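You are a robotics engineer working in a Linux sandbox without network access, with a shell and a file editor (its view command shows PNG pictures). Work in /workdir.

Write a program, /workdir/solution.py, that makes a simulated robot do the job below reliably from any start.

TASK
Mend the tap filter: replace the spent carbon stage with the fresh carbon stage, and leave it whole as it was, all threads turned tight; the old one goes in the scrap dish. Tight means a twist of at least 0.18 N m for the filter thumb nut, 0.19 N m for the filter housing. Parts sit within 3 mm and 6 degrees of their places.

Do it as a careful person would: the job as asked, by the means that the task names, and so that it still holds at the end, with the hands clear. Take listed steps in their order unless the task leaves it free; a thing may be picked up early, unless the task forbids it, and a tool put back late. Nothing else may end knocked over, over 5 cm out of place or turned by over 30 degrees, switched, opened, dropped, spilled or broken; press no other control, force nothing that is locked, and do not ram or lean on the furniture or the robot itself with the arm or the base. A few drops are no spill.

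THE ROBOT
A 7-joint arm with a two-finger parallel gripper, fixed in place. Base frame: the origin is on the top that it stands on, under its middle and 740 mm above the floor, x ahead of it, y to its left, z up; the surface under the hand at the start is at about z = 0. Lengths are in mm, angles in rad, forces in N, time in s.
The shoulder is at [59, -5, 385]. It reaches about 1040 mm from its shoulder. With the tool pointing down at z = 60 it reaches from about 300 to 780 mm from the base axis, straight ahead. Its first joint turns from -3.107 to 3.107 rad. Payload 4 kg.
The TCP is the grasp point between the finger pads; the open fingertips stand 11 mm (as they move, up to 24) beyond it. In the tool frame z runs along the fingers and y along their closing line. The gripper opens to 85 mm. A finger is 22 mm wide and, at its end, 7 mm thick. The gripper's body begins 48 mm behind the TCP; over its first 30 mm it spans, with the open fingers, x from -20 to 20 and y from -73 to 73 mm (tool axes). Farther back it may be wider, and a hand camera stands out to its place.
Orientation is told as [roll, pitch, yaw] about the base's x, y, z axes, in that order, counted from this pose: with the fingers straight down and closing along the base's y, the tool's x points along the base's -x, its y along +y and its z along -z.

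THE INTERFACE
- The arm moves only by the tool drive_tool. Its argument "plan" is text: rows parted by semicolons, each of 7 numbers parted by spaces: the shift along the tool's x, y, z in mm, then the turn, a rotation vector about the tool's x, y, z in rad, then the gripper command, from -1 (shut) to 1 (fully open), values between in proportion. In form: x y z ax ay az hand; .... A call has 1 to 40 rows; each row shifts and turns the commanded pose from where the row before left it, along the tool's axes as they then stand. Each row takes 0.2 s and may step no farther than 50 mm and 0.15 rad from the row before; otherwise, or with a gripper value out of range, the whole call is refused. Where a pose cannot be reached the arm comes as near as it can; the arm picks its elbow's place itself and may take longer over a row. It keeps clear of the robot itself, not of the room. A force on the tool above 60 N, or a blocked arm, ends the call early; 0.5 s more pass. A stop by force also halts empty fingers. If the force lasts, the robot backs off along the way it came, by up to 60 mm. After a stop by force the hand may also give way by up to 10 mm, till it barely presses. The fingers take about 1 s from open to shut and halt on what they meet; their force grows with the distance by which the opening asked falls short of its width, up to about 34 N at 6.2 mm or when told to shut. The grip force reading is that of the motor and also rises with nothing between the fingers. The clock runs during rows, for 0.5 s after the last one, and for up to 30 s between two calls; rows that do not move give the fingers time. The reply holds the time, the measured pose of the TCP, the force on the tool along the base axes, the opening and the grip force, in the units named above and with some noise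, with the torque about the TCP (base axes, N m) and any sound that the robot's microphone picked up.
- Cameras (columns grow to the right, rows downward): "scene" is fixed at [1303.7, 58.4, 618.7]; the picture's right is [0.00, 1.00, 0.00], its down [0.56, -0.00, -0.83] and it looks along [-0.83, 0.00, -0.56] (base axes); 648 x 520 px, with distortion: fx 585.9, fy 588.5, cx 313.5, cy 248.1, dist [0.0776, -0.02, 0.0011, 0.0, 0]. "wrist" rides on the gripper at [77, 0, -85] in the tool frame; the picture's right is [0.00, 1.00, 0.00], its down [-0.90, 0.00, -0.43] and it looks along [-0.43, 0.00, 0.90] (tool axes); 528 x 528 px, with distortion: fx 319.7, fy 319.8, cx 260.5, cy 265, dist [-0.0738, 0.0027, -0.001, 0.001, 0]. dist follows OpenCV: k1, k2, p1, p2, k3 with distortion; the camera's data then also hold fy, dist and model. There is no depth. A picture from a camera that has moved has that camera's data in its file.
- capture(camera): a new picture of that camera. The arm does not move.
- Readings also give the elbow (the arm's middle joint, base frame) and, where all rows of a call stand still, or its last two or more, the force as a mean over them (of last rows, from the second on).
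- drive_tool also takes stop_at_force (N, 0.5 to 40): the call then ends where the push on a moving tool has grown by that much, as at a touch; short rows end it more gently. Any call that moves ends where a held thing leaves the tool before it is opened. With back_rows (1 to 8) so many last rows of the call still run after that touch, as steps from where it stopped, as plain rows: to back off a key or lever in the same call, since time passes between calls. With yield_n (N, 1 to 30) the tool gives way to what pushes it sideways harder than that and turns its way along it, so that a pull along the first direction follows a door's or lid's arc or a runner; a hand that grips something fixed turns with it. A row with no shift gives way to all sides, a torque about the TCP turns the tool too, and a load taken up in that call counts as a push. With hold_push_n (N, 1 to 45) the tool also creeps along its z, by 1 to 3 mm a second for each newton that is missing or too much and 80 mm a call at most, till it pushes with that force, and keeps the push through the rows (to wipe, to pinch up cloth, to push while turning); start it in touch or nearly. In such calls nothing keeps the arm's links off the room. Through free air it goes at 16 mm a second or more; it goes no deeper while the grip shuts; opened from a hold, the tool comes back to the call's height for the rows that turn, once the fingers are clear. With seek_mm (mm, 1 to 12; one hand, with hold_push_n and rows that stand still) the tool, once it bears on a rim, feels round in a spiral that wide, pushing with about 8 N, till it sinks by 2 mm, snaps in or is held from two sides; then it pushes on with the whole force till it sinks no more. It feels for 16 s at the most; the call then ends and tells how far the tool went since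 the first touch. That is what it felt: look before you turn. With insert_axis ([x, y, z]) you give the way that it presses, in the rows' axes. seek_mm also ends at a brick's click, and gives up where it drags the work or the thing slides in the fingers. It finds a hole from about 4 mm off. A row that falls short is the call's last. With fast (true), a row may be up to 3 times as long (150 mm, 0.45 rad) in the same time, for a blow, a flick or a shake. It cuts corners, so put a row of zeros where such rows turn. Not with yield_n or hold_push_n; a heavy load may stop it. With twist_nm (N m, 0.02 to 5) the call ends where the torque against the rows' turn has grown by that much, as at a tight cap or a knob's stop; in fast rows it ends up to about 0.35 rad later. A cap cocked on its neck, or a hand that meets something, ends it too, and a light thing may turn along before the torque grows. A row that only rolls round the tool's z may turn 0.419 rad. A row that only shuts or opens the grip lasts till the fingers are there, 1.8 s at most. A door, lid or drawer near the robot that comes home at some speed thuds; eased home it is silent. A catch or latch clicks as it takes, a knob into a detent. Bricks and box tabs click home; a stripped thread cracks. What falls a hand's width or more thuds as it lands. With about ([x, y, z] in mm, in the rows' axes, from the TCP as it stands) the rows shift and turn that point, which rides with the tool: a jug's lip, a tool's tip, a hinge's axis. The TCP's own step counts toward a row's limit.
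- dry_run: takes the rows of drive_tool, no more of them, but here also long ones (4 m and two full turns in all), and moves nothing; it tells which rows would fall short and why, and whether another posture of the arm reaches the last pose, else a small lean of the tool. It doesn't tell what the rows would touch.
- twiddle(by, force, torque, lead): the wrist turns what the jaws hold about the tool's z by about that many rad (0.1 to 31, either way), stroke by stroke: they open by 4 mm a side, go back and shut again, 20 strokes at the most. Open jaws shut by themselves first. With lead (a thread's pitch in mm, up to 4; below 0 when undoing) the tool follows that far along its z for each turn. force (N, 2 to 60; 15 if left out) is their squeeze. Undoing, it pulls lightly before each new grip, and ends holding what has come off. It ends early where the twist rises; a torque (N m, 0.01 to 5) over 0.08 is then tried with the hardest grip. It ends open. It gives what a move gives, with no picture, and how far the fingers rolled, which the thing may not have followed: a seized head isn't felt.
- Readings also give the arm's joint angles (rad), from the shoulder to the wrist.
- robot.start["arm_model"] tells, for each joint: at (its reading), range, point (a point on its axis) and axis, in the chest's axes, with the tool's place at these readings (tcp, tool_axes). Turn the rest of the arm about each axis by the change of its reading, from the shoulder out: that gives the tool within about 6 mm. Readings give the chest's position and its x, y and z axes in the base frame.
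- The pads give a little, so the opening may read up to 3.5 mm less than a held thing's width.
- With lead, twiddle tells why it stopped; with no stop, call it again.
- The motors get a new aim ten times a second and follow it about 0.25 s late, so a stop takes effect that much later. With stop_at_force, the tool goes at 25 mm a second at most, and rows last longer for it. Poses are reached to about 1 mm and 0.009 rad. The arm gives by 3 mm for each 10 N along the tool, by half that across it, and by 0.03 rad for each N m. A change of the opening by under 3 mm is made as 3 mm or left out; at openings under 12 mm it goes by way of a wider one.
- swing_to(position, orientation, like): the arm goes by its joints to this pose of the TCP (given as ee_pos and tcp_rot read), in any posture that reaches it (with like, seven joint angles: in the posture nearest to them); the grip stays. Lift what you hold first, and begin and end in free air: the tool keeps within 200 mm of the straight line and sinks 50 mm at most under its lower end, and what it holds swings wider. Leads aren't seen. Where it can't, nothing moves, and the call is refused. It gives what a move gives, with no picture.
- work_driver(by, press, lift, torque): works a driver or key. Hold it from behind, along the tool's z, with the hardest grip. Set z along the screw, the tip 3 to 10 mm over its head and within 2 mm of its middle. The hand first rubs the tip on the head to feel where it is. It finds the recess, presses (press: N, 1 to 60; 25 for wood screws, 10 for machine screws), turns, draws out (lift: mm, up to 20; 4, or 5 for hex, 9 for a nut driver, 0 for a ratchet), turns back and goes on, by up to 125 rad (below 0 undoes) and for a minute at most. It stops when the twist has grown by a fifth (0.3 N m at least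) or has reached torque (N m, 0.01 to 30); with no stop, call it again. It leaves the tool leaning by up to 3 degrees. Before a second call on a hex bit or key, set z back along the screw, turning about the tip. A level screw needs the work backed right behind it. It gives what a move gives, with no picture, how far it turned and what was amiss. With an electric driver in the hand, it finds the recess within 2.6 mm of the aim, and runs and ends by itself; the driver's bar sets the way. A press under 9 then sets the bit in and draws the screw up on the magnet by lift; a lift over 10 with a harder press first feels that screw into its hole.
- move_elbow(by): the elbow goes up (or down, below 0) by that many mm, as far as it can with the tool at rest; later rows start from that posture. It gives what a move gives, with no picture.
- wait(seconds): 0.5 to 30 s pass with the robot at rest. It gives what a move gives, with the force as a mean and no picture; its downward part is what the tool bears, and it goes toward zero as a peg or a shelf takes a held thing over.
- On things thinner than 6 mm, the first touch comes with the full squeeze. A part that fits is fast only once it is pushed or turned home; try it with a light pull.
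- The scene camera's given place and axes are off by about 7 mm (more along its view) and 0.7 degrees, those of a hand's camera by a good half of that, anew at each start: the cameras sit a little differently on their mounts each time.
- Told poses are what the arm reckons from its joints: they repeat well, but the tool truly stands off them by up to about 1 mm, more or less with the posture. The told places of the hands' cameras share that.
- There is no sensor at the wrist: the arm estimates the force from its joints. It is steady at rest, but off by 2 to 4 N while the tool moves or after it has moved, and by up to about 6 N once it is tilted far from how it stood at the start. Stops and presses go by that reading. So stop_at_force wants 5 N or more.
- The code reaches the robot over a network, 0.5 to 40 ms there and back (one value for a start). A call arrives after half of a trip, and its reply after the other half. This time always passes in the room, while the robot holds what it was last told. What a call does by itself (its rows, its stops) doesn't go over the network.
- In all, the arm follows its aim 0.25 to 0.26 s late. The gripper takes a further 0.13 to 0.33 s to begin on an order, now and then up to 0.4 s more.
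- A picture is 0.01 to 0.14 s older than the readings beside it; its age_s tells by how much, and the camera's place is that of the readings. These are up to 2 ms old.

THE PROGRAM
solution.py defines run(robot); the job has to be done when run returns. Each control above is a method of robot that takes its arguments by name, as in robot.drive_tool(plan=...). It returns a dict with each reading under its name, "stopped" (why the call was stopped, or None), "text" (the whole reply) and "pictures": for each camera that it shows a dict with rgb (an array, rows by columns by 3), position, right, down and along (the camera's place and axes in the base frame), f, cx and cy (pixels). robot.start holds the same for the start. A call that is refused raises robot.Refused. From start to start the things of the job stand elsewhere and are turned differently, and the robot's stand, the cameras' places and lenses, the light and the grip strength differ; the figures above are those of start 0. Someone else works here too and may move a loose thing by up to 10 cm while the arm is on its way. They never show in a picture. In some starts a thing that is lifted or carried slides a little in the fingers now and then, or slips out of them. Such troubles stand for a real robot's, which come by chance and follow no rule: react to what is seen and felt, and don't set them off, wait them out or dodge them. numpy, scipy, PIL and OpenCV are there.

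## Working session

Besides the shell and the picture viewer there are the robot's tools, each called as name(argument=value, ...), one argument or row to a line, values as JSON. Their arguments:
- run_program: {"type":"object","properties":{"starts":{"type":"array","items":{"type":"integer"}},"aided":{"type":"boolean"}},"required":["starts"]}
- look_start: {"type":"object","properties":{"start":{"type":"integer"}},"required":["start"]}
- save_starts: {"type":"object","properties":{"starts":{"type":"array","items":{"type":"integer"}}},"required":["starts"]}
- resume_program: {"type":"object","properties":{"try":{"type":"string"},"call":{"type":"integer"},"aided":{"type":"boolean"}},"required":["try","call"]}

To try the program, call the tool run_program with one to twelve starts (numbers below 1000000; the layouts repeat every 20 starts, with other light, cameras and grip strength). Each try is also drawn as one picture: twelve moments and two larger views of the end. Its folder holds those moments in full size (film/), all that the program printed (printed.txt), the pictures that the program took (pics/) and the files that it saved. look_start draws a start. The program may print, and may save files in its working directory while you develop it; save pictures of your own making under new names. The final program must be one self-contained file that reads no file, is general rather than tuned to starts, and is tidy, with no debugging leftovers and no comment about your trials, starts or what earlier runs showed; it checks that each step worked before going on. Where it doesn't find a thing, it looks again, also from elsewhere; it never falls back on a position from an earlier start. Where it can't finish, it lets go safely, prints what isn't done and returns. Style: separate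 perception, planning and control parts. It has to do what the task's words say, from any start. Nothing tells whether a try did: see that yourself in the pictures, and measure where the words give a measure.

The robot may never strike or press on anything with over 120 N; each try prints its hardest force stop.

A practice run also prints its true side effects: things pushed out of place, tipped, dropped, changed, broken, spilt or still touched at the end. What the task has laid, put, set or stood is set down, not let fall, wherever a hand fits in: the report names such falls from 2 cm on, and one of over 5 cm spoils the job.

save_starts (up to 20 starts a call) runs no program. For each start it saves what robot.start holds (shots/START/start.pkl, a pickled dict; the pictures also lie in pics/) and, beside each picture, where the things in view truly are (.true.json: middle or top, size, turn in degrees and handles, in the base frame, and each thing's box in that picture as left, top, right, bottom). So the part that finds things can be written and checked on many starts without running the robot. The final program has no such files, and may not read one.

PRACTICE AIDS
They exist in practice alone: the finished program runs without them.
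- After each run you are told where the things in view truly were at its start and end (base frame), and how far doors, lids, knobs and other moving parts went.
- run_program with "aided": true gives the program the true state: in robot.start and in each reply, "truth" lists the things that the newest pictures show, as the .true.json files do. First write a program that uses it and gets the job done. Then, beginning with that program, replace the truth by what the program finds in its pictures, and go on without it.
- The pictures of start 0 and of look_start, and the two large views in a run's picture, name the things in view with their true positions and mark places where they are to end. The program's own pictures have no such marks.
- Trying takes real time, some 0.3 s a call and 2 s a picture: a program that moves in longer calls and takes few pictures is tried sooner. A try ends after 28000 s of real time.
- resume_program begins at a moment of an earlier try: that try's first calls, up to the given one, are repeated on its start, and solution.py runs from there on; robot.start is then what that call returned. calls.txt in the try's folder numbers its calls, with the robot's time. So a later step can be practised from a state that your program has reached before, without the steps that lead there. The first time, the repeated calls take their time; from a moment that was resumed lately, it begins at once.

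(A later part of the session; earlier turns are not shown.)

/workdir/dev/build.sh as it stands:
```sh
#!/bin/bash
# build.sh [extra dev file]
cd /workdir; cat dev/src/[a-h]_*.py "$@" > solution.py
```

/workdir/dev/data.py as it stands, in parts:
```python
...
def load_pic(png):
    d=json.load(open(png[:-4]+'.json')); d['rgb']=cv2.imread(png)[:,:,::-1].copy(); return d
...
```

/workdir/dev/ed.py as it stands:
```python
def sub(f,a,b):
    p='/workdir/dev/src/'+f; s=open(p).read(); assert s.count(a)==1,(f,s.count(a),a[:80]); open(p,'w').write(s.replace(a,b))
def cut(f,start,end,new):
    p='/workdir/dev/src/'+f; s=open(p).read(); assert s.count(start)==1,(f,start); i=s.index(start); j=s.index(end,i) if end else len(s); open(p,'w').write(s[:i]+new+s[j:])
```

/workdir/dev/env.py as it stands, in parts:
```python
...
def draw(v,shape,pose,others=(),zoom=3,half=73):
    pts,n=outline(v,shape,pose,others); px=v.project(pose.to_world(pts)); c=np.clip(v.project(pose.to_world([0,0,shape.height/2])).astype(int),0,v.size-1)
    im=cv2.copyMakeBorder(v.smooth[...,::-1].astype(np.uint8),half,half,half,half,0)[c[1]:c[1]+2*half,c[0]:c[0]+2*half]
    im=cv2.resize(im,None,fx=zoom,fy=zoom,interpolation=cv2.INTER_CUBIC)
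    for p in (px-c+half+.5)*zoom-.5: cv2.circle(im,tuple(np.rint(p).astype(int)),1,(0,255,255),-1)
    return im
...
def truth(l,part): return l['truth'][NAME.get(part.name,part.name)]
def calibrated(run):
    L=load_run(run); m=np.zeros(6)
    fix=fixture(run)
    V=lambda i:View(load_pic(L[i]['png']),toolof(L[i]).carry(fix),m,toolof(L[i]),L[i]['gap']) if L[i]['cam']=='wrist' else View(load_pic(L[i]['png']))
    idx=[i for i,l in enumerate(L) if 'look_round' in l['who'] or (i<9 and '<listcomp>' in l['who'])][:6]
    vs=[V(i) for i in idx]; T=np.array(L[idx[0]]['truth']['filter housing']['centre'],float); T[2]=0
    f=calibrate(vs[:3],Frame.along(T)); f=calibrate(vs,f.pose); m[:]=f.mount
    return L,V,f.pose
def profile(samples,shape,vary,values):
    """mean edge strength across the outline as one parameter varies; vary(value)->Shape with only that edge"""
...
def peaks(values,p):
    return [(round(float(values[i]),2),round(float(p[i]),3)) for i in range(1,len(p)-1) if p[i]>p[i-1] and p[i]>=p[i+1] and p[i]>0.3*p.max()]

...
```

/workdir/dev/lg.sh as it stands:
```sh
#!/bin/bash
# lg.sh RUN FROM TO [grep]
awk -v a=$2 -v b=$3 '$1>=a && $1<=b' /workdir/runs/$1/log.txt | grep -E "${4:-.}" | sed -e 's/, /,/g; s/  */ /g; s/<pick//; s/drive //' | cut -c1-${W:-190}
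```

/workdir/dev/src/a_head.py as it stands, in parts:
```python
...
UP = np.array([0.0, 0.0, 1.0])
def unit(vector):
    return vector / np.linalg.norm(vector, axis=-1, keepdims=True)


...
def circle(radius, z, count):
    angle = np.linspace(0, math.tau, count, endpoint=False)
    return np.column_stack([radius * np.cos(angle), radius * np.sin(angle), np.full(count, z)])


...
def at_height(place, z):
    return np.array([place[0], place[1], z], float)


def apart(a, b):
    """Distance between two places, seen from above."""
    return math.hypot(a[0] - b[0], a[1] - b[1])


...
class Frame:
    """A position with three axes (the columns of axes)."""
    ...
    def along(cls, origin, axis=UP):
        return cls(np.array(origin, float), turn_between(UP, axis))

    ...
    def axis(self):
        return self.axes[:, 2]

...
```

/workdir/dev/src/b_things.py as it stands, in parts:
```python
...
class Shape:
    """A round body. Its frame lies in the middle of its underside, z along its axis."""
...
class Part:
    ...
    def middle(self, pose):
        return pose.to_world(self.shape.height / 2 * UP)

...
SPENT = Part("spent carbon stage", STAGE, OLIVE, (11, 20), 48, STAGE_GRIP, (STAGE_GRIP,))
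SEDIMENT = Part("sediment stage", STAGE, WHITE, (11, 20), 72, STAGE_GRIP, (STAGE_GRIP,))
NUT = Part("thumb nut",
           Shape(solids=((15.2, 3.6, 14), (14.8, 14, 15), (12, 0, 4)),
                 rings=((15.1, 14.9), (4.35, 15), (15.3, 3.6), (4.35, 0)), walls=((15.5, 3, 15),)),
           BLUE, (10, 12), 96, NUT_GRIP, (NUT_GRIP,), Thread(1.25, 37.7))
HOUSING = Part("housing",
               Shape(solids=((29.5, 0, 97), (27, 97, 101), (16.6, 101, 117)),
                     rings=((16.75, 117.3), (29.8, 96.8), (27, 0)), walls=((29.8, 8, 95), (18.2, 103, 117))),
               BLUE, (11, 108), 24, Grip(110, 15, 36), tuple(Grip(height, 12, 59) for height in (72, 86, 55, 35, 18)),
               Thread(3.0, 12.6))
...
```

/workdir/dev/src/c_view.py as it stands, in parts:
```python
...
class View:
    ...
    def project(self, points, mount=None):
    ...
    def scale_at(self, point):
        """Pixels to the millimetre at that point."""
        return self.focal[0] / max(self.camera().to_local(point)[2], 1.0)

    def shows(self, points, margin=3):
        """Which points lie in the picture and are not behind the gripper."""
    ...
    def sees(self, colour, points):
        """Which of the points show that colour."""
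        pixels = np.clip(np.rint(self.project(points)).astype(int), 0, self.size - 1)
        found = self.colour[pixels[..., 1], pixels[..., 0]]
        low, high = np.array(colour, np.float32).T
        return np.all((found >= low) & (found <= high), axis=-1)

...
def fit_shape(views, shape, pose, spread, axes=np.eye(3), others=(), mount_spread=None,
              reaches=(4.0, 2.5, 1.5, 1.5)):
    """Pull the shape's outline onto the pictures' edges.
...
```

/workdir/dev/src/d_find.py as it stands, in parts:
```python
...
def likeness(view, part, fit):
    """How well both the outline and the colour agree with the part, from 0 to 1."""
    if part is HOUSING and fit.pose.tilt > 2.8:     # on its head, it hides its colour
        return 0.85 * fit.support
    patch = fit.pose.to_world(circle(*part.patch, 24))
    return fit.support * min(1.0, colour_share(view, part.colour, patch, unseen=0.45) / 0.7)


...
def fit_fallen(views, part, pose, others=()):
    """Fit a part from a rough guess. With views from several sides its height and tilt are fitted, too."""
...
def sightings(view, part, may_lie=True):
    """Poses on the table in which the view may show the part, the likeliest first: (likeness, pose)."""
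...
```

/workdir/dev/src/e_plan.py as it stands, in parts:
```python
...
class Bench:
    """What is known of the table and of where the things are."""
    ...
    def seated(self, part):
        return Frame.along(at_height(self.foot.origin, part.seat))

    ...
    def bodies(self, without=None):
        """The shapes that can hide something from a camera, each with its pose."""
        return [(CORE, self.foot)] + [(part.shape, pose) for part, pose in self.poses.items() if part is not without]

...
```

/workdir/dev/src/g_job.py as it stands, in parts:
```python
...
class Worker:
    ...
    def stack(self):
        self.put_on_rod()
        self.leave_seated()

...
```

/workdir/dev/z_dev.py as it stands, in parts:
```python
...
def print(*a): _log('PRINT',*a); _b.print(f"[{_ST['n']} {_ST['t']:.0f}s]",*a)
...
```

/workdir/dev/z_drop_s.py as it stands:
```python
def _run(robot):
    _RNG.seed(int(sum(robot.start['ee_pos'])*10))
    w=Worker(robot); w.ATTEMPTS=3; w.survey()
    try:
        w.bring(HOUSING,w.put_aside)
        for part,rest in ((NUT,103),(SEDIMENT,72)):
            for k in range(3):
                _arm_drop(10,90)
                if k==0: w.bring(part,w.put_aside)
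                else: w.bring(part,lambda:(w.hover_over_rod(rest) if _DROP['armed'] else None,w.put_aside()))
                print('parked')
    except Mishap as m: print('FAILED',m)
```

```bash
cd /workdir && cat > dev/t32.py <<'E'
import sys; sys.path.insert(0,'dev')
from env import *
run='runs/026_start113'; L,V,foot=calibrated(run)
b=Bench(); b.foot=foot; b.poses={p:b.seated(p) for p in (SPENT,SEDIMENT,NUT)}
ims=[]
for first,idx in ((20,(21,22,23)),(29,(30,31,32))):
    found=sightings(V(first),HOUSING)[:5]; views=[V(i) for i in idx]
    for s,g in found:
        f=fit_fallen(views,HOUSING,g,b.bodies())
        print(first,f'{s:.2f}',g.axis,'->',f'{f.support:.2f}',[round(likeness(v,HOUSING,f),2) for v in views],HOUSING.middle(f.pose),f.pose.axis)
        if g.axis[2]<-0.9: ims+= [draw(v,HOUSING.shape,f.pose,zoom=2,half=100) for v in views]
cv2.imwrite('dev/o.png',np.vstack([np.hstack(ims[i:i+3]) for i in range(0,len(ims),3)][:2]))
E
python3 dev/t32.py
```

```text
20 0.62 [0. 0. 1.] -> 0.51 [0.51, 0.51, 0.51] [378.5  330.99  48.05] [-0.01  0.01  1.  ]
20 0.52 [-0.91  0.42  0.  ] -> 0.30 [0.14, 0.0, 0.0] [563.6  300.19  45.61] [-0.89  0.44 -0.12]
20 0.49 [-0.9   0.43  0.  ] -> 0.30 [0.16, 0.0, 0.0] [564.65 299.86  42.35] [-0.89  0.45 -0.05]
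20 0.46 [-0. -0. -1.] -> 0.70 [0.6, 0.6, 0.6] [538.94 312.5   61.48] [ 0. -0. -1.]
20 0.45 [ 0.24 -0.97 -0.  ] -> 0.33 [0.33, 0.0, 0.0] [377.83 353.35  46.5 ] [-0.01 -0.8  -0.6 ]
29 0.54 [ 0. -0. -1.] -> 0.55 [0.47, 0.47, 0.47] [379.02 330.6   68.85] [-0.  0. -1.]
29 0.54 [-0. -0. -1.] -> 0.68 [0.57, 0.57, 0.57] [538.3  312.25  62.96] [-0.  0. -1.]
29 0.43 [-0.04 -1.   -0.  ] -> 0.29 [0.19, 0.18, 0.0] [380.89 362.55  27.97] [-0.36 -0.91 -0.19]
29 0.41 [0. 0. 1.] -> 0.68 [0.16, 0.12, 0.16] [538.55 311.87  77.39] [-0.01  0.01  1.  ]
29 0.36 [-0.58  0.82 -0.  ] -> 0.20 [0.2, 0.2, 0.2] [566.06 277.58  46.47] [-0.56  0.82  0.08]
```

View /workdir/dev/o.png

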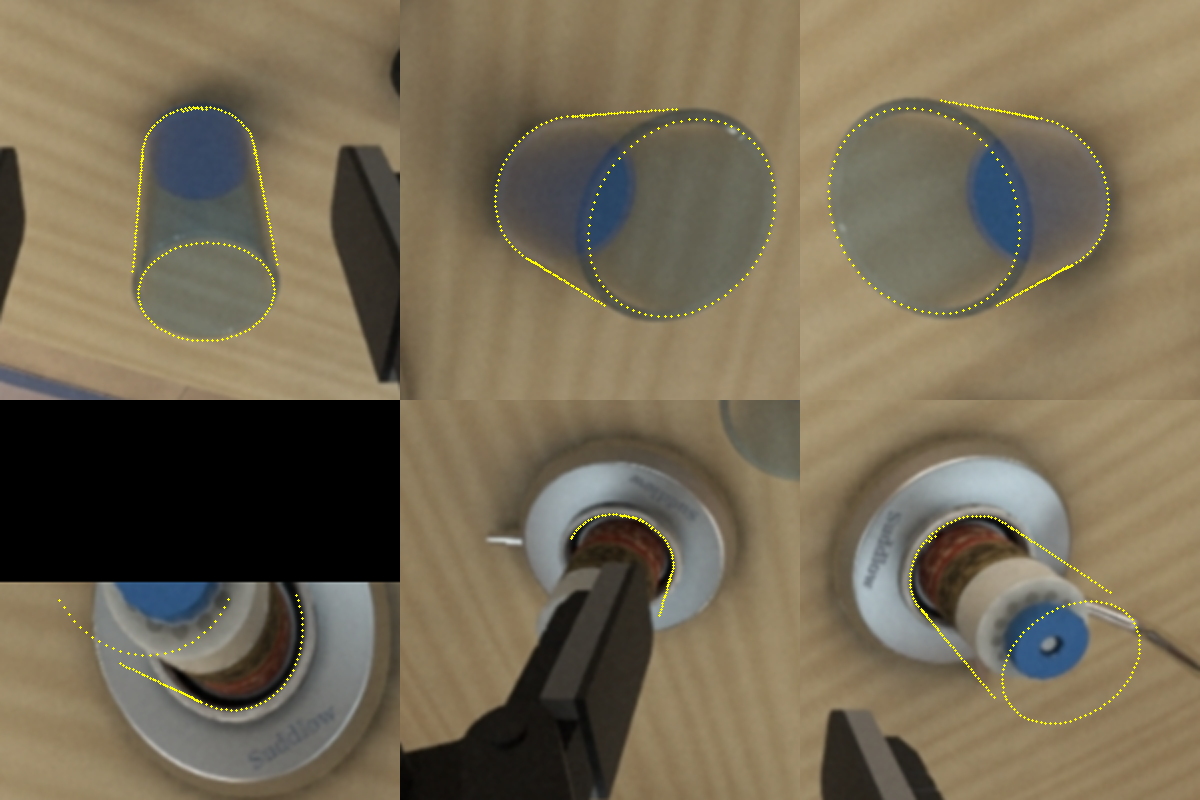

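```bash
cd /workdir && python3 - <<'E'
import sys; sys.path.insert(0,'dev')
from ed import *
sub('d_find.py',"return 0.85 * fit.support","return 0.9 * fit.support")
E
dev/build.sh dev/z_dev.py dev/z_drop.py dev/z_drop_s.py && python3 -c "import solution"
```

```text
(no output)
```

run_program(
  starts=[100,103,105,108,109,113],
  aided=true,
)

```text
start 100: the program ran to its end; ended at 1031 s after 701 calls; force stops 0; side effects: none; picture: runs/027_start100/film.png
truly, at the start (base frame, mm): filter foot middle [514.0, 173.0, 62.0], turned -48.0 degrees; mineral stage middle [495.0, 160.0, 36.0], turned -48.0 degrees; fresh carbon stage middle [672.0, -2.0, 12.0], turned -101.0 degrees; sediment stage middle [495.0, 160.0, 84.0], turned -48.0 degrees; filter thumb nut middle [495.0, 160.0, 103.0], turned -48.0 degrees; filter housing middle [495.0, 160.0, 83.0], turned -48.0 degrees; spent carbon stage middle [495.0, 160.0, 60.0], turned -48.0 degrees; filter scrap top [758.0, 174.0, 5.0], turned -36.0 degrees; leaflet middle [577.0, 444.0, 133.0], turned 9.0 degrees
truly, at the end (base frame, mm): filter foot middle [514.0, 172.0, 62.0], turned -49.0 degrees; mineral stage middle [495.0, 160.0, 36.0], turned -48.0 degrees; fresh carbon stage middle [672.0, -2.0, 12.0], turned -101.0 degrees; sediment stage middle [495.0, 160.0, 84.0], turned -48.0 degrees; filter thumb nut middle [545.0, 158.0, 32.0], turned -34.0 degrees; filter housing middle [487.0, -4.0, 59.0], turned 44.0 degrees; spent carbon stage middle [495.0, 160.0, 60.0], turned -49.0 degrees; filter scrap top [758.0, 174.0, 5.0], turned -36.0 degrees; scrap dish middle [758.0, 174.0, 13.0], turned -36.0 degrees; leaflet middle [577.0, 444.0, 133.0], turned 9.0 degrees
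[241 358s] DROP thumb nut at 24 -> 168 z 8 tilt 180
[241 358s] Thumb nut: dropped.
[274 398s] parked
[284 409s] Thumb nut: it has been moved.
[316 452s] DROP thumb nut at 17 -> 50 z 32 tilt 0
[316 452s] Thumb nut: dropped.
[699 1028s] Thumb nut: the thumb nut is nowhere to be seen.
[701 1031s] FAILED too many mishaps with the thumb nut

start 103: the program ran to its end; ended at 693 s after 470 calls; force stops 0; side effects: filter nut on the floor; picture: runs/027_start103/film.png
truly, at the start (base frame, mm): filter foot middle [439.0, -153.0, 62.0], turned 164.0 degrees; mineral stage middle [448.0, -132.0, 36.0], turned 164.0 degrees; fresh carbon stage middle [551.0, 7.0, 12.0], turned -152.0 degrees; sediment stage middle [448.0, -132.0, 84.0], turned 164.0 degrees; filter thumb nut middle [448.0, -132.0, 103.0], turned 164.0 degrees; filter housing middle [448.0, -132.0, 83.0], turned 164.0 degrees; spent carbon stage middle [448.0, -132.0, 60.0], turned 164.0 degrees; filter scrap top [364.0, 96.0, 5.0], turned 139.0 degrees; leaflet middle [312.0, -360.0, 133.0], turned 136.0 degrees; scrap dish middle [364.0, 96.0, 13.0], turned 139.0 degrees
truly, at the end (base frame, mm): filter foot middle [442.0, -151.0, 62.0], turned 167.0 degrees; mineral stage middle [451.0, -130.0, 36.0], turned 167.0 degrees; fresh carbon stage middle [551.0, 7.0, 12.0], turned -152.0 degrees; sediment stage middle [451.0, -131.0, 84.0], turned 167.0 degrees; filter housing middle [604.0, -190.0, 59.0], turned -151.0 degrees; spent carbon stage middle [451.0, -130.0, 60.0], turned 167.0 degrees; filter scrap top [364.0, 96.0, 5.0], turned 139.0 degrees; leaflet middle [312.0, -360.0, 133.0], turned 136.0 degrees; scrap dish middle [364.0, 96.0, 13.0], turned 139.0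 degrees
[261 368s] DROP thumb nut at 49 -> 3326 z -724 tilt 90
[261 368s] Thumb nut: dropped.
[354 516s] Thumb nut: the thumb nut is nowhere to be seen.
[468 689s] Thumb nut: the thumb nut is nowhere to be seen.
[470 693s] FAILED too many mishaps with the thumb nut

start 105: the program ran to its end; ended at 1146 s after 825 calls; force stops 0; side effects: none; picture: runs/027_start105/film.png
truly, at the start (base frame, mm): filter foot middle [416.0, 183.0, 62.0], turned -175.0 degrees; mineral stage middle [417.0, 205.0, 36.0], turned -175.0 degrees; fresh carbon stage middle [268.0, 337.0, 12.0], turned 63.0 degrees; sediment stage middle [417.0, 205.0, 84.0], turned -175.0 degrees; filter housing middle [417.0, 205.0, 83.0], turned -175.0 degrees; spent carbon stage middle [417.0, 205.0, 60.0], turned -175.0 degrees; filter scrap top [189.0, 194.0, 5.0], turned -180.0 degrees; leaflet middle [381.0, -86.0, 133.0], turned -168.0 degrees
truly, at the end (base frame, mm): filter foot middle [417.0, 185.0, 62.0], turned -173.0 degrees; mineral stage middle [417.0, 208.0, 36.0], turned -173.0 degrees; fresh carbon stage middle [268.0, 337.0, 12.0], turned 63.0 degrees; sediment stage middle [572.0, 212.0, 12.0], turned 5.0 degrees; filter thumb nut middle [532.0, 304.0, 8.0], turned 64.0 degrees; filter housing middle [390.0, 366.0, 59.0], turned -83.0 degrees; spent carbon stage middle [417.0, 208.0, 60.0], turned -173.0 degrees; filter scrap top [189.0, 194.0, 5.0], turned -180.0 degrees; leaflet middle [381.0, -86.0, 133.0], turned -168.0 degrees; scrap dish middle [189.0, 194.0, 13.0], turned -180.0 degrees
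[241 358s] DROP thumb nut at 37 -> 52 z 32 tilt 180
[241 358s] Thumb nut: dropped.
[283 409s] parked
[302 434s] DROP thumb nut at 74 -> 84 z 8 tilt 180
[302 434s] Thumb nut: dropped.
[335 474s] parked
[354 500s] DROP thumb nut at 10 -> 46 z 33 tilt 10
[354 500s] Thumb nut: dropped.
[522 759s] Thumb nut: the thumb nut is nowhere to be seen.
[670 966s] parked
[688 988s] DROP sediment stage at 23 -> 197 z 12 tilt 0
[688 988s] Sediment stage: dropped.
[721 1026s] parked
[740 1049s] DROP sediment stage at 33 -> 119 z 12 tilt 180
[740 1049s] Sediment stage: dropped.
[773 1087s] parked
[792 1109s] DROP sediment stage at 88 -> 102 z 12 tilt 180
[792 1109s] Sediment stage: dropped.
[825 1146s] parked

start 108: the program ran to its end; ended at 753 s after 547 calls; force stops 1, the hardest at 60 N; side effects: none; picture: runs/027_start108/film.png
truly, at the start (base frame, mm): filter foot middle [667.0, -272.0, 62.0], turned 63.0 degrees; mineral stage middle [686.0, -286.0, 36.0], turned 63.0 degrees; fresh carbon stage middle [505.0, -161.0, 12.0], turned -39.0 degrees; sediment stage middle [686.0, -286.0, 84.0], turned 63.0 degrees; filter thumb nut middle [686.0, -286.0, 103.0], turned 63.0 degrees; filter housing middle [686.0, -286.0, 83.0], turned 63.0 degrees; spent carbon stage middle [686.0, -286.0, 60.0], turned 63.0 degrees; filter scrap top [495.0, -17.0, 5.0], turned -145.0 degrees; leaflet middle [279.0, -300.0, 133.0], turned 152.0 degrees
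truly, at the end (base frame, mm): filter foot middle [668.0, -273.0, 62.0], turned 68.0 degrees; mineral stage middle [688.0, -285.0, 36.0], turned 68.0 degrees; fresh carbon stage middle [505.0, -161.0, 12.0], turned -39.0 degrees; sediment stage middle [645.0, -265.0, 51.0], turned 72.0 degrees; filter thumb nut middle [640.0, 40.0, 8.0], turned -104.0 degrees; filter housing middle [621.0, -166.0, 59.0], turned 76.0 degrees; spent carbon stage middle [689.0, -285.0, 60.0], turned 69.0 degrees; filter scrap top [495.0, -17.0, 5.0], turned -145.0 degrees; leaflet middle [283.0, -321.0, 133.0], turned 149.0 degrees
[274 394s] DROP thumb nut at 70 -> 120 z 8 tilt 0
[274 394s] Thumb nut: dropped.
[307 436s] parked
[326 461s] DROP thumb nut at 41 -> 104 z 8 tilt 0
[326 461s] Thumb nut: dropped.
[384 527s] parked
[403 550s] DROP thumb nut at 28 -> 179 z 8 tilt 0
[403 550s] Thumb nut: dropped.
[461 614s] parked
[479 637s] DROP sediment stage at 29 -> 48 z 51 tilt 128
[479 637s] Sediment stage: dropped.
[542 742s] Sediment stage: stopped in row 3: the force on the tool passed its limit at 60 N (the readings are from after the stop); the commanded pose is now the measured one.
[545 751s] Sediment stage: the arm fell short of its aim.
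[547 752s] FAILED too many mishaps with the sediment stage

start 109: the program ran to its end; ended at 1286 s after 847 calls; force stops 0; side effects: none; picture: runs/027_start109/film.png
truly, at the start (base frame, mm): filter foot middle [605.0, -190.0, 62.0], turned 141.0 degrees; mineral stage middle [622.0, -175.0, 36.0], turned 141.0 degrees; fresh carbon stage middle [401.0, -236.0, 12.0], turned -51.0 degrees; sediment stage middle [622.0, -175.0, 84.0], turned 141.0 degrees; filter thumb nut middle [622.0, -175.0, 103.0], turned 141.0 degrees; filter housing middle [622.0, -175.0, 83.0], turned 141.0 degrees; spent carbon stage middle [622.0, -175.0, 60.0], turned 141.0 degrees; filter scrap top [345.0, -121.0, 5.0], turned 144.0 degrees; leaflet middle [289.0, -442.0, 133.0], turned 117.0 degrees; scrap dish middle [345.0, -121.0, 13.0], turned 144.0 degrees
truly, at the end (base frame, mm): filter foot middle [607.0, -189.0, 62.0], turned 143.0 degrees; mineral stage middle [623.0, -174.0, 36.0], turned 143.0 degrees; fresh carbon stage middle [401.0, -236.0, 12.0], turned -51.0 degrees; sediment stage middle [623.0, -174.0, 84.0], turned 143.0 degrees; filter thumb nut middle [595.0, -208.0, 41.0], turned -26.0 degrees; filter housing middle [539.0, -33.0, 59.0], turned -144.0 degrees; spent carbon stage middle [623.0, -174.0, 60.0], turned 143.0 degrees; filter scrap top [345.0, -121.0, 5.0], turned 144.0 degrees; scrap dish middle [345.0, -121.0, 13.0], turned 144.0 degrees; leaflet middle [289.0, -442.0, 133.0], turned 117.0 degrees
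[265 382s] DROP thumb nut at 39 -> 45 z 41 tilt 113
[265 382s] Thumb nut: dropped.
[452 675s] Thumb nut: the thumb nut is nowhere to be seen.
[845 1283s] Thumb nut: the thumb nut is nowhere to be seen.
[847 1286s] FAILED too many mishaps with the thumb nut

start 113: the program ran to its end; ended at 928 s after 705 calls; force stops 0; side effects: none; picture: runs/027_start113/film.png
truly, at the start (base frame, mm): filter foot middle [356.0, 336.0, 62.0], turned 86.0 degrees; mineral stage middle [378.0, 331.0, 36.0], turned 86.0 degrees; fresh carbon stage middle [548.0, 445.0, 12.0], turned -3.0 degrees; sediment stage middle [378.0, 331.0, 84.0], turned 86.0 degrees; filter housing middle [378.0, 331.0, 83.0], turned 86.0 degrees; spent carbon stage middle [378.0, 331.0, 60.0], turned 86.0 degrees; filter scrap top [531.0, 613.0, 5.0], turned 11.0 degrees
truly, at the end (base frame, mm): 
[242 352s] DROP thumb nut at 24 -> 246 z 8 tilt 180
[242 352s] Thumb nut: dropped.
[275 389s] parked
[294 411s] DROP thumb nut at 43 -> 153 z 8 tilt 180
[294 411s] Thumb nut: dropped.
[328 450s] parked
[347 472s] DROP thumb nut at 32 -> 127 z 8 tilt 180
[347 472s] Thumb nut: dropped.
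[380 510s] parked
[398 533s] DROP sediment stage at 80 -> 1 z 84 tilt 0
[398 533s] Sediment stage: dropped.
[431 570s] parked
[450 592s] DROP sediment stage at 59 -> 1 z 84 tilt 0
[450 592s] Sediment stage: dropped.
[483 630s] parked
[502 652s] DROP sediment stage at 59 -> 1 z 84 tilt 0
[502 652s] Sediment stage: dropped.
[626 824s] Sediment stage: the fingers find no way to it.
[703 926s] Sediment stage: the fingers find no way to it.
[705 928s] FAILED too many mishaps with the sediment stage
```

```bash
cd /workdir; W=230 dev/lg.sh 027_start108 479 547 | grep -vE 'PIC|rest<|candidates|look_down|track_foot' | tail -32; echo; W=200 dev/lg.sh 027_start113 502 545 'confirm |plan_grip|track|PRINT' | head
```

```text
 495 663.9 move<_move<travel p [568.3,-240.8,214.2] r [-0.002,0.001,0.7] F [-1.1,-1.2,-0.5] tq -0.08 g 65.5 j [0.6,-1.6] 
 497 664.9 confirm sediment stage False (0.43,0.43) T [645.0,-265.0,51.0] tilt 128 yaw 72.0
 498 667.0 move<_move<travel p [631.9,-260.1,213.8] r [0.005,0.002,0.718] F [0.2,-0.4,0.9] tq -0.22 g 65.5 j [0.6,-1.7] 
 501 671.0 move<_move<travel p [692.5,-332.4,213.6] r [-0.016,-0.007,0.663] F [-0.3,-1.6,0.4] tq -0.13 g 65.5 j [0.6,-1.9] 
 504 676.2 move<_move<travel p [692.5,-332.0,214.1] r [-0.003,0.019,2.658] F [0.1,-0.8,1.3] tq -0.04 g 65.5 j [0.4,0.1] 
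 507 681.3 move<_move<travel p [692.4,-332.6,213.8] r [0.021,-0.012,-1.626] F [-1.0,-1.4,-1.3] tq -0.01 g 65.5 j [0.2,2.0] 
 509 682.4 confirm sediment stage False (0.22,0.46) T [645.0,-265.0,51.0] tilt 128 yaw 72.0
 510 684.5 move<_move<travel p [591.8,-386.9,202.1] r [0.005,0.004,-1.775] F [-0.1,-1.5,-0.9] tq -0.08 g 65.5 j [0.2,2.1] 
 513 689.6 move<_move<travel p [464.0,-171.3,214.1] r [-0.005,-0.005,-1.544] F [-1.4,-0.9,-0.2] tq 0.04 g 65.5 j [0.2,2.1] 
 516 694.6 move<_move<travel p [464.3,-171.8,214.0] r [0.0,0.002,2.733] F [0.7,-1.1,0.0] tq 0.09 g 65.5 j [0.7,0.5] 
 519 699.6 move<_move<travel p [465.1,-172.0,214.2] r [-0.002,-0.002,0.738] F [0.6,-0.9,-1.3] tq -0.05 g 65.5 j [1.2,-1.2] 
 521 700.7 confirm sediment stage False (0.41,0.41) T [645.0,-265.0,51.0] tilt 128 yaw 72.0
 522 703.6 move_ move<_move<travel p [465.0,-172.2,214.2] r [0.0,-0.004,0.74] F [-1.9,-2.2,-0.8] tq -0.06 g 65.5 j [0.4,-1.7] {'by': 400} out of reach,approached as far as the arm can: row 1
 523 707.2 move<_move<travel p [727.8,-315.7,201.8] r [-0.093,-0.042,0.705] F [-2.2,-1.2,0.8] tq -0.05 g 65.5 j [0.4,-1.9] 
 526 710.9 move<_move<travel p [635.8,-247.1,202.5] r [-0.002,0.002,0.735] F [-0.5,-1.4,-1.7] tq 0.11 g 65.5 j [0.4,-1.8] 
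 529 715.9 move<_move<travel p [635.6,-248.1,201.7] r [0.002,-0.005,2.74] F [-1.7,-1.2,-0.7] tq -0.04 g 65.5 j [-0.0,0.0] 
 532 720.9 move<_move<travel p [636.1,-247.7,202.1] r [0.002,0.0,-1.548] F [-0.5,-0.4,-0.8] tq 0.08 g 65.5 j [-0.5,1.8] 
 534 721.9 confirm sediment stage False (0.2,0.37) T [645.0,-265.0,51.0] tilt 128 yaw 72.0
 536 729.4 move<_move<travel p [502.2,385.4,269.8] r [0.003,-0.004,-0.428] F [-1.7,-2.2,-0.5] tq 0.0 g 65.5 j [-0.7,1.7] 
 537 730.4 move<_move<travel p [501.5,385.2,214.1] r [0.0,0.0,-0.428] F [0.1,-0.5,-0.4] tq -0.01 g 65.5 j [-0.7,1.6] 
 539 731.4 confirm sediment stage False (0.09,0.52) T [645.0,-265.0,51.0] tilt 128 yaw 72.0
 540 740.2 move<_move<travel p [161.5,-300.5,305.9] r [0.002,0.002,-2.393] F [0.0,-1.9,-1.2] tq -0.14 g 65.5 j [-0.3,1.9] 
 541 741.1 move<_move<travel p [128.3,-295.4,306.0] r [0.002,0.002,-2.489] F [-0.1,-1.8,0.0] tq -0.07 g 65.5 j [-0.3,2.0] 
 542 742.4 move<_move<travel p [126.8,-295.4,239.5] r [-0.024,-0.005,-2.496] F [0.5,-0.5,3.6] tq -0.26 g 72.5 j [-0.2,1.9] stopped in row 3: the force on the tool passed its limit at 60 N (the readings are from after the stop); th
 542 742.4 PRINT Sediment stage: stopped in row 3: the force on the tool passed its limit at 60 N (the readings are from after the stop); the commanded pose is now the measured one.
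 543 748.7 set_fingers<let_go<<module> p [129.2,-299.6,251.3] r [-0.03,-0.023,-2.497] F [3.4,-1.9,25.6] tq -0.23 g 77.3 j [-0.2,1.8] 
 544 749.4 move<_move<rise_to p [129.1,-299.6,251.3] r [-0.03,-0.023,-2.497] F [2.8,-2.0,27.1] tq -0.23 g 77.3 j [-0.2,1.8] 
 545 751.1 move<_move<travel p [125.4,-296.5,291.5] r [-0.021,-0.002,-2.498] F [0.1,-0.9,-1.6] tq -0.07 g 84.4 j [-0.2,1.9] 
 545 751.1 PRINT Sediment stage: the arm fell short of its aim.
 546 751.8 set_fingers<let_go<<module> p [125.5,-296.4,291.5] r [-0.021,-0.002,-2.496] F [0.1,-0.8,-1.6] tq -0.07 g 84.4 j [-0.2,1.9] 
 547 752.5 move<_move<rise_to p [125.5,-296.4,291.5] r [-0.021,-0.002,-2.496] F [0.1,-0.8,-1.6] tq -0.07 g 84.4 j [-0.2,1.9] 
 547 752.5 PRINT FAILED too many mishaps with the sediment stage

 502 652.3 PRINT DROP sediment stage at 59 -> 1 z 84 tilt 0
 502 652.3 PRINT Sediment stage: dropped.
 520 676.0 confirm sediment stage True (0.38,0.38) mid [255.4,637.3,25.9] tilt 78 T [378.0,331.0,84.0] tilt 0 yaw 87.0
 520 676.0 plan_grip sediment stage cost 15.4 lean [0.19,0.1,0.0] roll 0.8 h 14
 525 685.5 track sediment stage False (0.18,0.18) [261.0,626.9,23.3] ax [-0.463,0.861,0.211] T [378.0,331.0,84.0] tilt 0 yaw 87.0
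 541 709.8 confirm sediment stage False (0.23,0.43) T [378.0,331.0,84.0] tilt 0 yaw 87.0
```

```bash
cd /workdir && W=260 dev/lg.sh 027_start113 398 545 'confirm |candidates' | cut -c1-250 | head -20; echo; W=260 dev/lg.sh 027_start108 479 500 'confirm |candidates' | head; echo;  W=260 dev/lg.sh 027_start100 316 350 'confirm |candidates' | head -6; W=260 dev/lg.sh 027_start109 265 300 'confirm |candidates' | head -6
```

```text
 404 539.0 candidates sediment stage 0.92 [198.6,454.4,0.0] ax [0.0,0.0,1.0]; 0.60 [208.8,433.9,24.0] ax [-0.447,0.894,0.0]; 0.60 [411.5,345.6,24.0] ax [0.783,0.623,-0.0] T [378.0,331.0,84.0] tilt 0 yaw 87.0
 407 543.1 candidates sediment stage 0.88 [199.3,454.7,0.0] ax [0.0,0.0,1.0]; 0.78 [178.7,609.5,24.0] ax [-0.885,-0.466,0.0]; 0.70 [180.5,608.1,24.0] ax [0.524,-0.852,0.0] T [378.0,331.0,84.0] tilt 0 yaw 87.0
 407 543.1 confirm sediment stage True (0.65,0.65) mid [199.3,454.7,12.0] tilt 0 T [378.0,331.0,84.0] tilt 0 yaw 87.0
 456 598.0 candidates sediment stage 0.95 [278.0,493.2,0.0] ax [0.0,0.0,1.0]; 0.70 [325.8,693.6,24.0] ax [0.408,-0.913,0.0]; 0.68 [323.7,692.7,24.0] ax [0.367,-0.93,0.0] T [378.0,331.0,84.0] tilt 0 yaw 87.0
 459 602.2 candidates sediment stage 0.88 [278.3,492.4,0.0] ax [0.0,0.0,1.0]; 0.71 [166.1,602.1,24.0] ax [0.893,0.45,0.0]; 0.65 [187.2,612.6,24.0] ax [-0.905,-0.425,0.0] T [378.0,331.0,84.0] tilt 0 yaw 87.0
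 459 602.2 confirm sediment stage True (0.45,0.45) mid [278.3,492.4,12.0] tilt 0 T [378.0,331.0,84.0] tilt 0 yaw 87.0
 508 657.9 candidates sediment stage 0.76 [324.7,691.9,24.0] ax [0.34,-0.941,0.0]; 0.65 [338.0,691.8,24.0] ax [-0.619,-0.785,0.0]; 0.60 [332.8,686.3,24.0] ax [0.247,-0.969,0.0] T [378.0,331.0,84.0] tilt 0 yaw 87.0
 511 662.3 candidates sediment stage 0.57 [622.6,403.9,24.0] ax [-0.524,-0.852,0.0]; 0.55 [274.0,659.8,24.0] ax [0.585,-0.811,-0.0]; 0.53 [619.2,408.1,24.0] ax [-0.469,-0.883,0.0] T [378.0,331.0,84.0] tilt 0 yaw 87.0
 520 676.0 confirm sediment stage True (0.38,0.38) mid [255.4,637.3,25.9] tilt 78 T [378.0,331.0,84.0] tilt 0 yaw 87.0
 529 689.7 candidates sediment stage 0.60 [324.2,364.8,24.0] ax [0.962,0.273,0.0]; 0.53 [407.3,348.6,24.0] ax [0.814,0.58,-0.0]; 0.53 [399.9,358.1,24.0] ax [0.954,0.298,0.0] T [378.0,331.0,84.0] tilt 0 yaw 87.0
 532 694.9 candidates sediment stage 0.61 [408.8,351.5,24.0] ax [0.649,0.761,-0.0]; 0.52 [324.4,314.3,24.0] ax [1.0,-0.002,0.0]; 0.42 [324.3,354.8,24.0] ax [1.0,0.023,0.0] T [378.0,331.0,84.0] tilt 0 yaw 87.0
 541 709.8 confirm sediment stage False (0.23,0.43) T [378.0,331.0,84.0] tilt 0 yaw 87.0
 544 712.2 candidates sediment stage 0.96 [608.1,424.9,24.0] ax [0.034,-0.999,0.0]; 0.95 [608.1,425.0,24.0] ax [0.034,-0.999,0.0]; 0.93 [608.8,401.8,24.0] ax [-0.03,1.0,0.0] T [378.0,331.0,84.0] tilt 0 yaw 87.0

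 485 643.0 candidates sediment stage 0.59 [403.8,-291.7,24.0] ax [-0.33,0.944,0.0]; 0.57 [420.1,-289.6,24.0] ax [-0.895,0.446,-0.0]; 0.56 [619.1,-260.1,24.0] ax [0.989,-0.15,0.0] T [645.0,-265.0,51.0] tilt 128 yaw 72.0
 488 648.4 candidates sediment stage 0.58 [229.2,-159.9,24.0] ax [-0.349,-0.937,0.0]; 0.56 [472.1,-318.0,24.0] ax [0.923,-0.385,-0.0]; 0.55 [493.4,-326.8,24.0] ax [-0.923,0.385,-0.0] T [645.0,-265.0,51.0] tilt 128 yaw 72.0
 497 664.9 confirm sediment stage False (0.43,0.43) T [645.0,-265.0,51.0] tilt 128 yaw 72.0
 500 668.0 candidates sediment stage 0.55 [479.1,-321.2,24.0] ax [0.487,0.873,-0.0]; 0.52 [695.3,-318.2,24.0] ax [-0.11,-0.994,0.0]; 0.51 [692.2,-340.7,24.0] ax [0.128,0.992,-0.0] T [645.0,-265.0,51.0] tilt 128 yaw 72.0

 322 458.2 candidates thumb nut 0.73 [547.0,153.0,0.0] ax [0.0,0.0,1.0]; 0.60 [547.1,150.2,15.2] ax [-0.979,-0.206,0.0]; 0.60 [485.0,-35.7,15.2] ax [-0.117,-0.993,0.0] T [545.0,158.0,32.0] tilt 0 yaw -34.0
 325 462.3 candidates thumb nut 0.48 [541.1,156.5,15.2] ax [-0.411,-0.912,0.0]; 0.47 [542.7,156.5,15.2] ax [-0.551,-0.835,0.0]; 0.46 [531.6,151.7,15.2] ax [1.0,-0.017,0.0] T [545.0,158.0,32.0] tilt 0 yaw -34.0
 335 479.1 confirm thumb nut False (0.16,0.44) T [545.0,158.0,32.0] tilt 0 yaw -34.0
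 338 482.9 candidates thumb nut 0.56 [555.7,181.9,0.0] ax [0.0,0.0,1.0]; 0.54 [553.6,179.6,15.2] ax [0.296,0.955,-0.0]; 0.50 [549.2,176.5,15.2] ax [0.977,0.214,0.0] T [545.0,158.0,32.0] tilt 0 yaw -34.0
 338 482.9 confirm thumb nut False (0.43,0.43) T [545.0,158.0,32.0] tilt 0 yaw -34.0
 342 487.9 candidates thumb nut 0.75 [547.9,182.5,15.2] ax [0.07,-0.998,0.0]; 0.67 [558.0,162.0,15.2] ax [-0.562,0.827,-0.0]; 0.61 [525.2,78.1,15.2] ax [0.913,-0.409,-0.0] T [545.0,158.0,32.0] tilt 0 yaw -34.0
 271 388.0 candidates thumb nut 0.71 [588.6,-215.8,15.2] ax [0.932,0.363,0.0]; 0.69 [605.5,-209.8,15.2] ax [-0.947,-0.322,0.0]; 0.66 [593.3,-212.5,0.0] ax [0.0,0.0,1.0] T [595.0,-208.0,41.0] tilt 113 yaw -26.0
 274 391.3 candidates thumb nut 0.63 [590.5,-217.3,0.0] ax [0.0,0.0,1.0]; 0.60 [592.9,-211.9,15.2] ax [-0.579,-0.815,0.0]; 0.59 [589.4,-225.8,15.2] ax [0.229,0.973,-0.0] T [595.0,-208.0,41.0] tilt 113 yaw -26.0
 283 404.1 confirm thumb nut False (0.13,0.55) T [595.0,-208.0,41.0] tilt 113 yaw -26.0
 284 404.1 candidates thumb nut 0.76 [588.4,-239.7,15.2] ax [1.0,0.018,0.0]; 0.65 [584.2,-245.6,15.2] ax [0.866,0.5,0.0]; 0.63 [600.4,-237.1,15.2] ax [-0.883,-0.47,0.0] T [595.0,-208.0,41.0] tilt 113 yaw -26.0
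 287 408.7 candidates thumb nut 0.57 [599.1,-214.1,15.2] ax [0.994,-0.106,0.0]; 0.57 [612.3,-218.6,15.2] ax [-0.811,0.585,-0.0]; 0.54 [601.3,-222.3,15.2] ax [0.12,0.993,-0.0] T [595.0,-208.0,41.0] tilt 113 yaw -26.0
 296 423.8 confirm thumb nut False (0.0,0.0) T [595.0,-208.0,41.0] tilt 113 yaw -26.0
```

```bash
cd /workdir && cat > dev/t33.py <<'E'
import sys; sys.path.insert(0,'dev')
from env import *
ims=[]
for run,part,n0,n1 in (('runs/027_start108',SEDIMENT,480,535),('runs/027_start100',NUT,317,350),('runs/027_start109',NUT,266,300),('runs/027_start105',SEDIMENT,741,765),('runs/027_start105',SEDIMENT,689,712),('runs/027_start113',NUT,243,265)):
    L,V,foot=calibrated(run); got=[]
    for i,l in enumerate(L):
        if n0<=l['n']<=n1 and l['cam']=='wrist':
            v=V(i); c=np.array(truth(l,part)['centre'],float)
            if v.shows(c[None],30)[0]: got.append((v.scale_at(c),i,v,c))
    got.sort(key=lambda g:-g[0])
    for s,i,v,c in got[:2]:
        p=v.project(c).astype(int); h=int(40*s); im=cv2.copyMakeBorder(load_pic(L[i]['png'])['rgb'][...,::-1],h,h,h,h,0)[p[1]:p[1]+2*h,p[0]:p[0]+2*h]
        im=cv2.resize(im,(280,280),interpolation=cv2.INTER_CUBIC); cv2.putText(im,f"{run[-3:]} {i} t{truth(L[i],part)['tilt']}",(3,14),0,.5,(0,255,255)); ims.append(im)
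while len(ims)%4: ims.append(ims[0]*0)
cv2.imwrite('dev/o.png',np.vstack([np.hstack(ims[i:i+4]) for i in range(0,len(ims),4)]))
E
python3 dev/t33.py
```

```text
(no output)
```

View /workdir/dev/o.png

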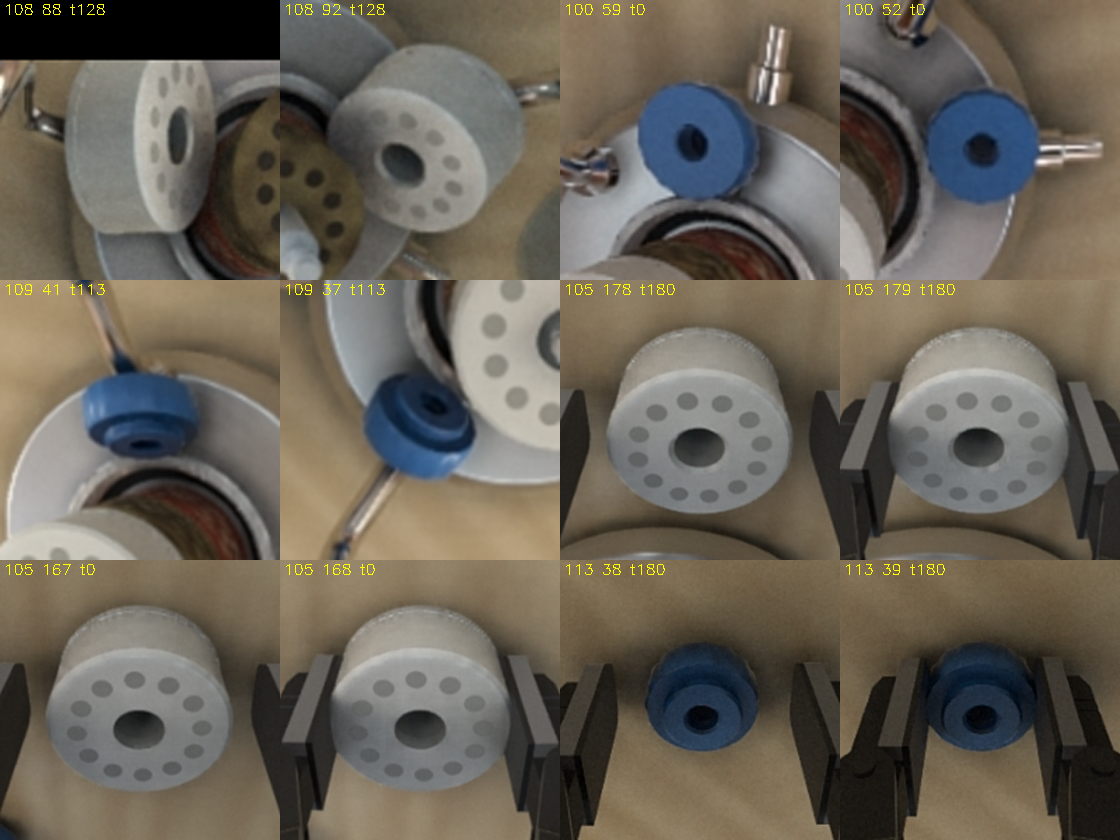

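```bash
cd /workdir && cat > dev/t34.py <<'E'
import sys; sys.path.insert(0,'dev')
from env import *
def hull(views,part,near):
    grid=np.stack(np.meshgrid(*[np.arange(-48,49,4.0)]*2,np.arange(-30,110,4.0),indexing='ij'),-1)+at_height(near,0)
    agreed=np.all([v.sees(part.colour,grid) for v in views],axis=0)
    d=ndimage.gaussian_filter(agreed.astype(float),part.shape.radius/6,mode='constant')-ndimage.gaussian_filter(agreed.astype(float),part.shape.radius/3,mode='constant')
    return grid[np.unravel_index(d.argmax(),d.shape)]
AX=np.vstack([UP,circle(.7,.7,6),circle(1,0,10),circle(.7,-.7,6),-UP])
for run,part,n0,n1 in (('runs/027_start108',SEDIMENT,480,535),('runs/027_start100',NUT,317,420),('runs/027_start109',NUT,266,380),('runs/027_start105',NUT,355,460),('runs/027_start113',SEDIMENT,540,600)):
    L,V,foot=calibrated(run); b=Bench(); b.foot=foot; b.poses={p:b.seated(p) for p in (SPENT,SEDIMENT) if p is not part}
    idx=[i for i,l in enumerate(L) if n0<=l['n']<=n1 and 'look_round' in l['who']]; k=0
    for j in range(0,len(idx)-2,3):
        tri=idx[j:j+3]; T=truth(L[tri[-1]],part); c=np.array(T['centre'],float)
        if apart(L[tri[0]]['p'],c)>50 or k>=2: continue
        k+=1; views=[V(i) for i in tri]; t=time.time(); h=hull(views,part,L[tri[0]]['p'])
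        fits=[fit_fallen(views,part,Frame.along(h-part.shape.height/2*unit(a),unit(a)),b.bodies()) for a in AX]
        fits.sort(key=lambda f:-f.support)
        print(run[-3:],tri,'T',c,T['tilt'],'hull',h,f'{time.time()-t:.0f}s')
        for f in fits[:3]: print('   ',f'{f.support:.2f}',round(max(likeness(v,part,f) for v in views),2),part.middle(f.pose),round(math.degrees(f.pose.tilt)))
E
python3 dev/t34.py; W=200 dev/lg.sh 027_start113 544 626 'confirm |plan_grip|track|PRINT' | head -6
```

```text
108 [93, 94, 95] T [ 645. -265.   51.] 128 hull [ 640.1 -262.8   54. ] 3s
    0.96 0.96 [ 645.08 -265.45   50.85] 129
    0.95 0.95 [ 645.09 -265.44   50.83] 129
    0.92 0.92 [ 645.85 -265.64   51.42] 51
100 [53, 54, 55] T [545. 158.  32.] 0 hull [544.  155.7  34. ] 3s
    0.88 0.88 [544.49 157.88  31.49] 3
    0.86 0.86 [544.36 158.02  31.55] 4
    0.85 0.85 [544.14 158.1   31.44] 6
100 [72, 73, 74] T [545. 158.  32.] 0 hull [544.1 156.5  34. ] 3s
    0.87 0.87 [544.18 157.83  31.58] 3
    0.87 0.87 [544.43 157.72  31.39] 1
    0.87 0.87 [544.44 157.78  31.39] 1
109 [37, 38, 39] T [ 595. -208.   41.] 113 hull [ 592.1 -208.1   38. ] 3s
    0.85 0.85 [ 595.07 -207.73   40.44] 114
    0.79 0.79 [ 593.97 -210.05   39.26] 63
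    0.68 0.68 [ 594.22 -208.8    38.59] 107
109 [42, 43, 44] T [ 595. -208.   41.] 113 hull [ 592.3 -208.2   38. ] 3s
    0.91 0.91 [ 595.06 -208.05   39.48] 113
    0.90 0.9 [ 594.99 -208.03   39.53] 112
    0.88 0.88 [ 594.1  -210.37   38.64] 64
105 [62, 63, 64] T [463. 214.  33.] 10 hull [464.  216.1  34. ] 3s
    0.86 0.86 [464.01 214.89  33.01] 8
    0.86 0.86 [464.14 214.7   32.86] 8
    0.86 0.86 [464.04 214.8   33.02] 8
105 [71, 72, 73] T [463. 214.  33.] 10 hull [464.1 216.2  34. ] 3s
    0.81 0.81 [463.81 214.59  32.62] 10
    0.81 0.81 [463.71 214.71  32.76] 11
    0.81 0.81 [463.85 214.33  32.49] 11
113 [100, 102, 103] T [378. 331.  84.] 0 hull [415.7 363.8  10. ] 3s
    0.51 0.51 [411.75 358.45   7.92] 93
    0.48 0.48 [417.09 358.    18.46] 96
    0.45 0.45 [408.01 362.59   9.37] 86
 553 726.0 confirm sediment stage False (0.05,0.27) T [378.0,331.0,84.0] tilt 0 yaw 87.0
 566 744.7 confirm sediment stage True (0.35,0.35) mid [607.6,412.6,24.0] tilt 90 T [378.0,331.0,84.0] tilt 0 yaw 87.0
 566 744.7 plan_grip None
 581 765.1 confirm sediment stage True (0.33,0.33) mid [607.8,412.5,24.0] tilt 90 T [378.0,331.0,84.0] tilt 0 yaw 87.0
 581 765.1 plan_grip None
 596 784.6 confirm sediment stage True (0.67,0.67) mid [607.6,412.7,24.0] tilt 90 T [378.0,331.0,84.0] tilt 0 yaw 87.0
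```

```bash
cd /workdir && cat > dev/t35.py <<'E'
import sys; sys.path.insert(0,'dev')
from env import *
S=[]
for run,n0,n1 in (('runs/027_start113',243,262),('runs/027_start113',296,315),('runs/027_start100',243,262),('runs/027_start105',304,322)):
    L,V,foot=calibrated(run)
    for i,l in enumerate(L):
        if n0<=l['n']<=n1 and l['cam']=='wrist' and ('hover' in l['who'] or 'take' in l['who']) and 'shut' not in l['who']:
            T=truth(l,NUT); c=np.array(T['centre'],float)
            if T['tilt']<170: continue
            v=V(i); sh=Shape(NUT.shape.solids,((15.2,14.5),(4.35,0),(15.2,3.8)),NUT.shape.walls)
            f=fit_shape([v],sh,Frame.along(at_height(c,15),-UP),[3,3,0,0,0,0]); S.append((v,f.pose,())); print(run,i,f.pose.origin,c,round(f.support,2))
vals=np.arange(7,16,.1)
thin=Shape(((15.2,3.6,14),(14.8,14,15),(7,0,4)),())
print(peaks(vals,profile(S,thin,lambda r:Shape(thin.solids,((r,0),)),vals)))
vals=np.arange(1,8,.1)
print(peaks(vals,profile(S,Shape(((14,6,14),(9,0,4)),()),lambda z:Shape(thin.solids,((15.2,z),)),vals)))
cv2.imwrite('dev/o.png',np.hstack([draw(v,Shape(NUT.shape.solids[:2]+((10.3,0,4),),NUT.shape.rings+((10.5,0),),NUT.shape.walls),p,zoom=3,half=50) for v,p,_ in S[:4]]))
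E
python3 dev/t35.py
```

```text
runs/027_start113 37 [353.15 576.12  15.  ] [353. 576.   8.] 0.81
runs/027_start113 38 [353.43 576.28  15.  ] [353. 576.   8.] 0.88
runs/027_start113 48 [347.76 481.26  15.  ] [347. 481.   8.] 0.79
runs/027_start113 49 [347.62 481.44  15.  ] [347. 481.   8.] 0.73
runs/027_start100 37 [657.08 205.18  15.  ] [657. 205.   8.] 0.87
runs/027_start100 38 [657.32 205.14  15.  ] [657. 205.   8.] 0.82
runs/027_start105 51 [499.06 228.52  15.  ] [499. 228.   8.] 0.91
runs/027_start105 52 [499.7  228.65  15.  ] [499. 228.   8.] 0.71
[(10.3, 0.096), (11.2, 0.119), (12.9, 0.084), (13.1, 0.084)]
[(3.4, 0.155)]
```

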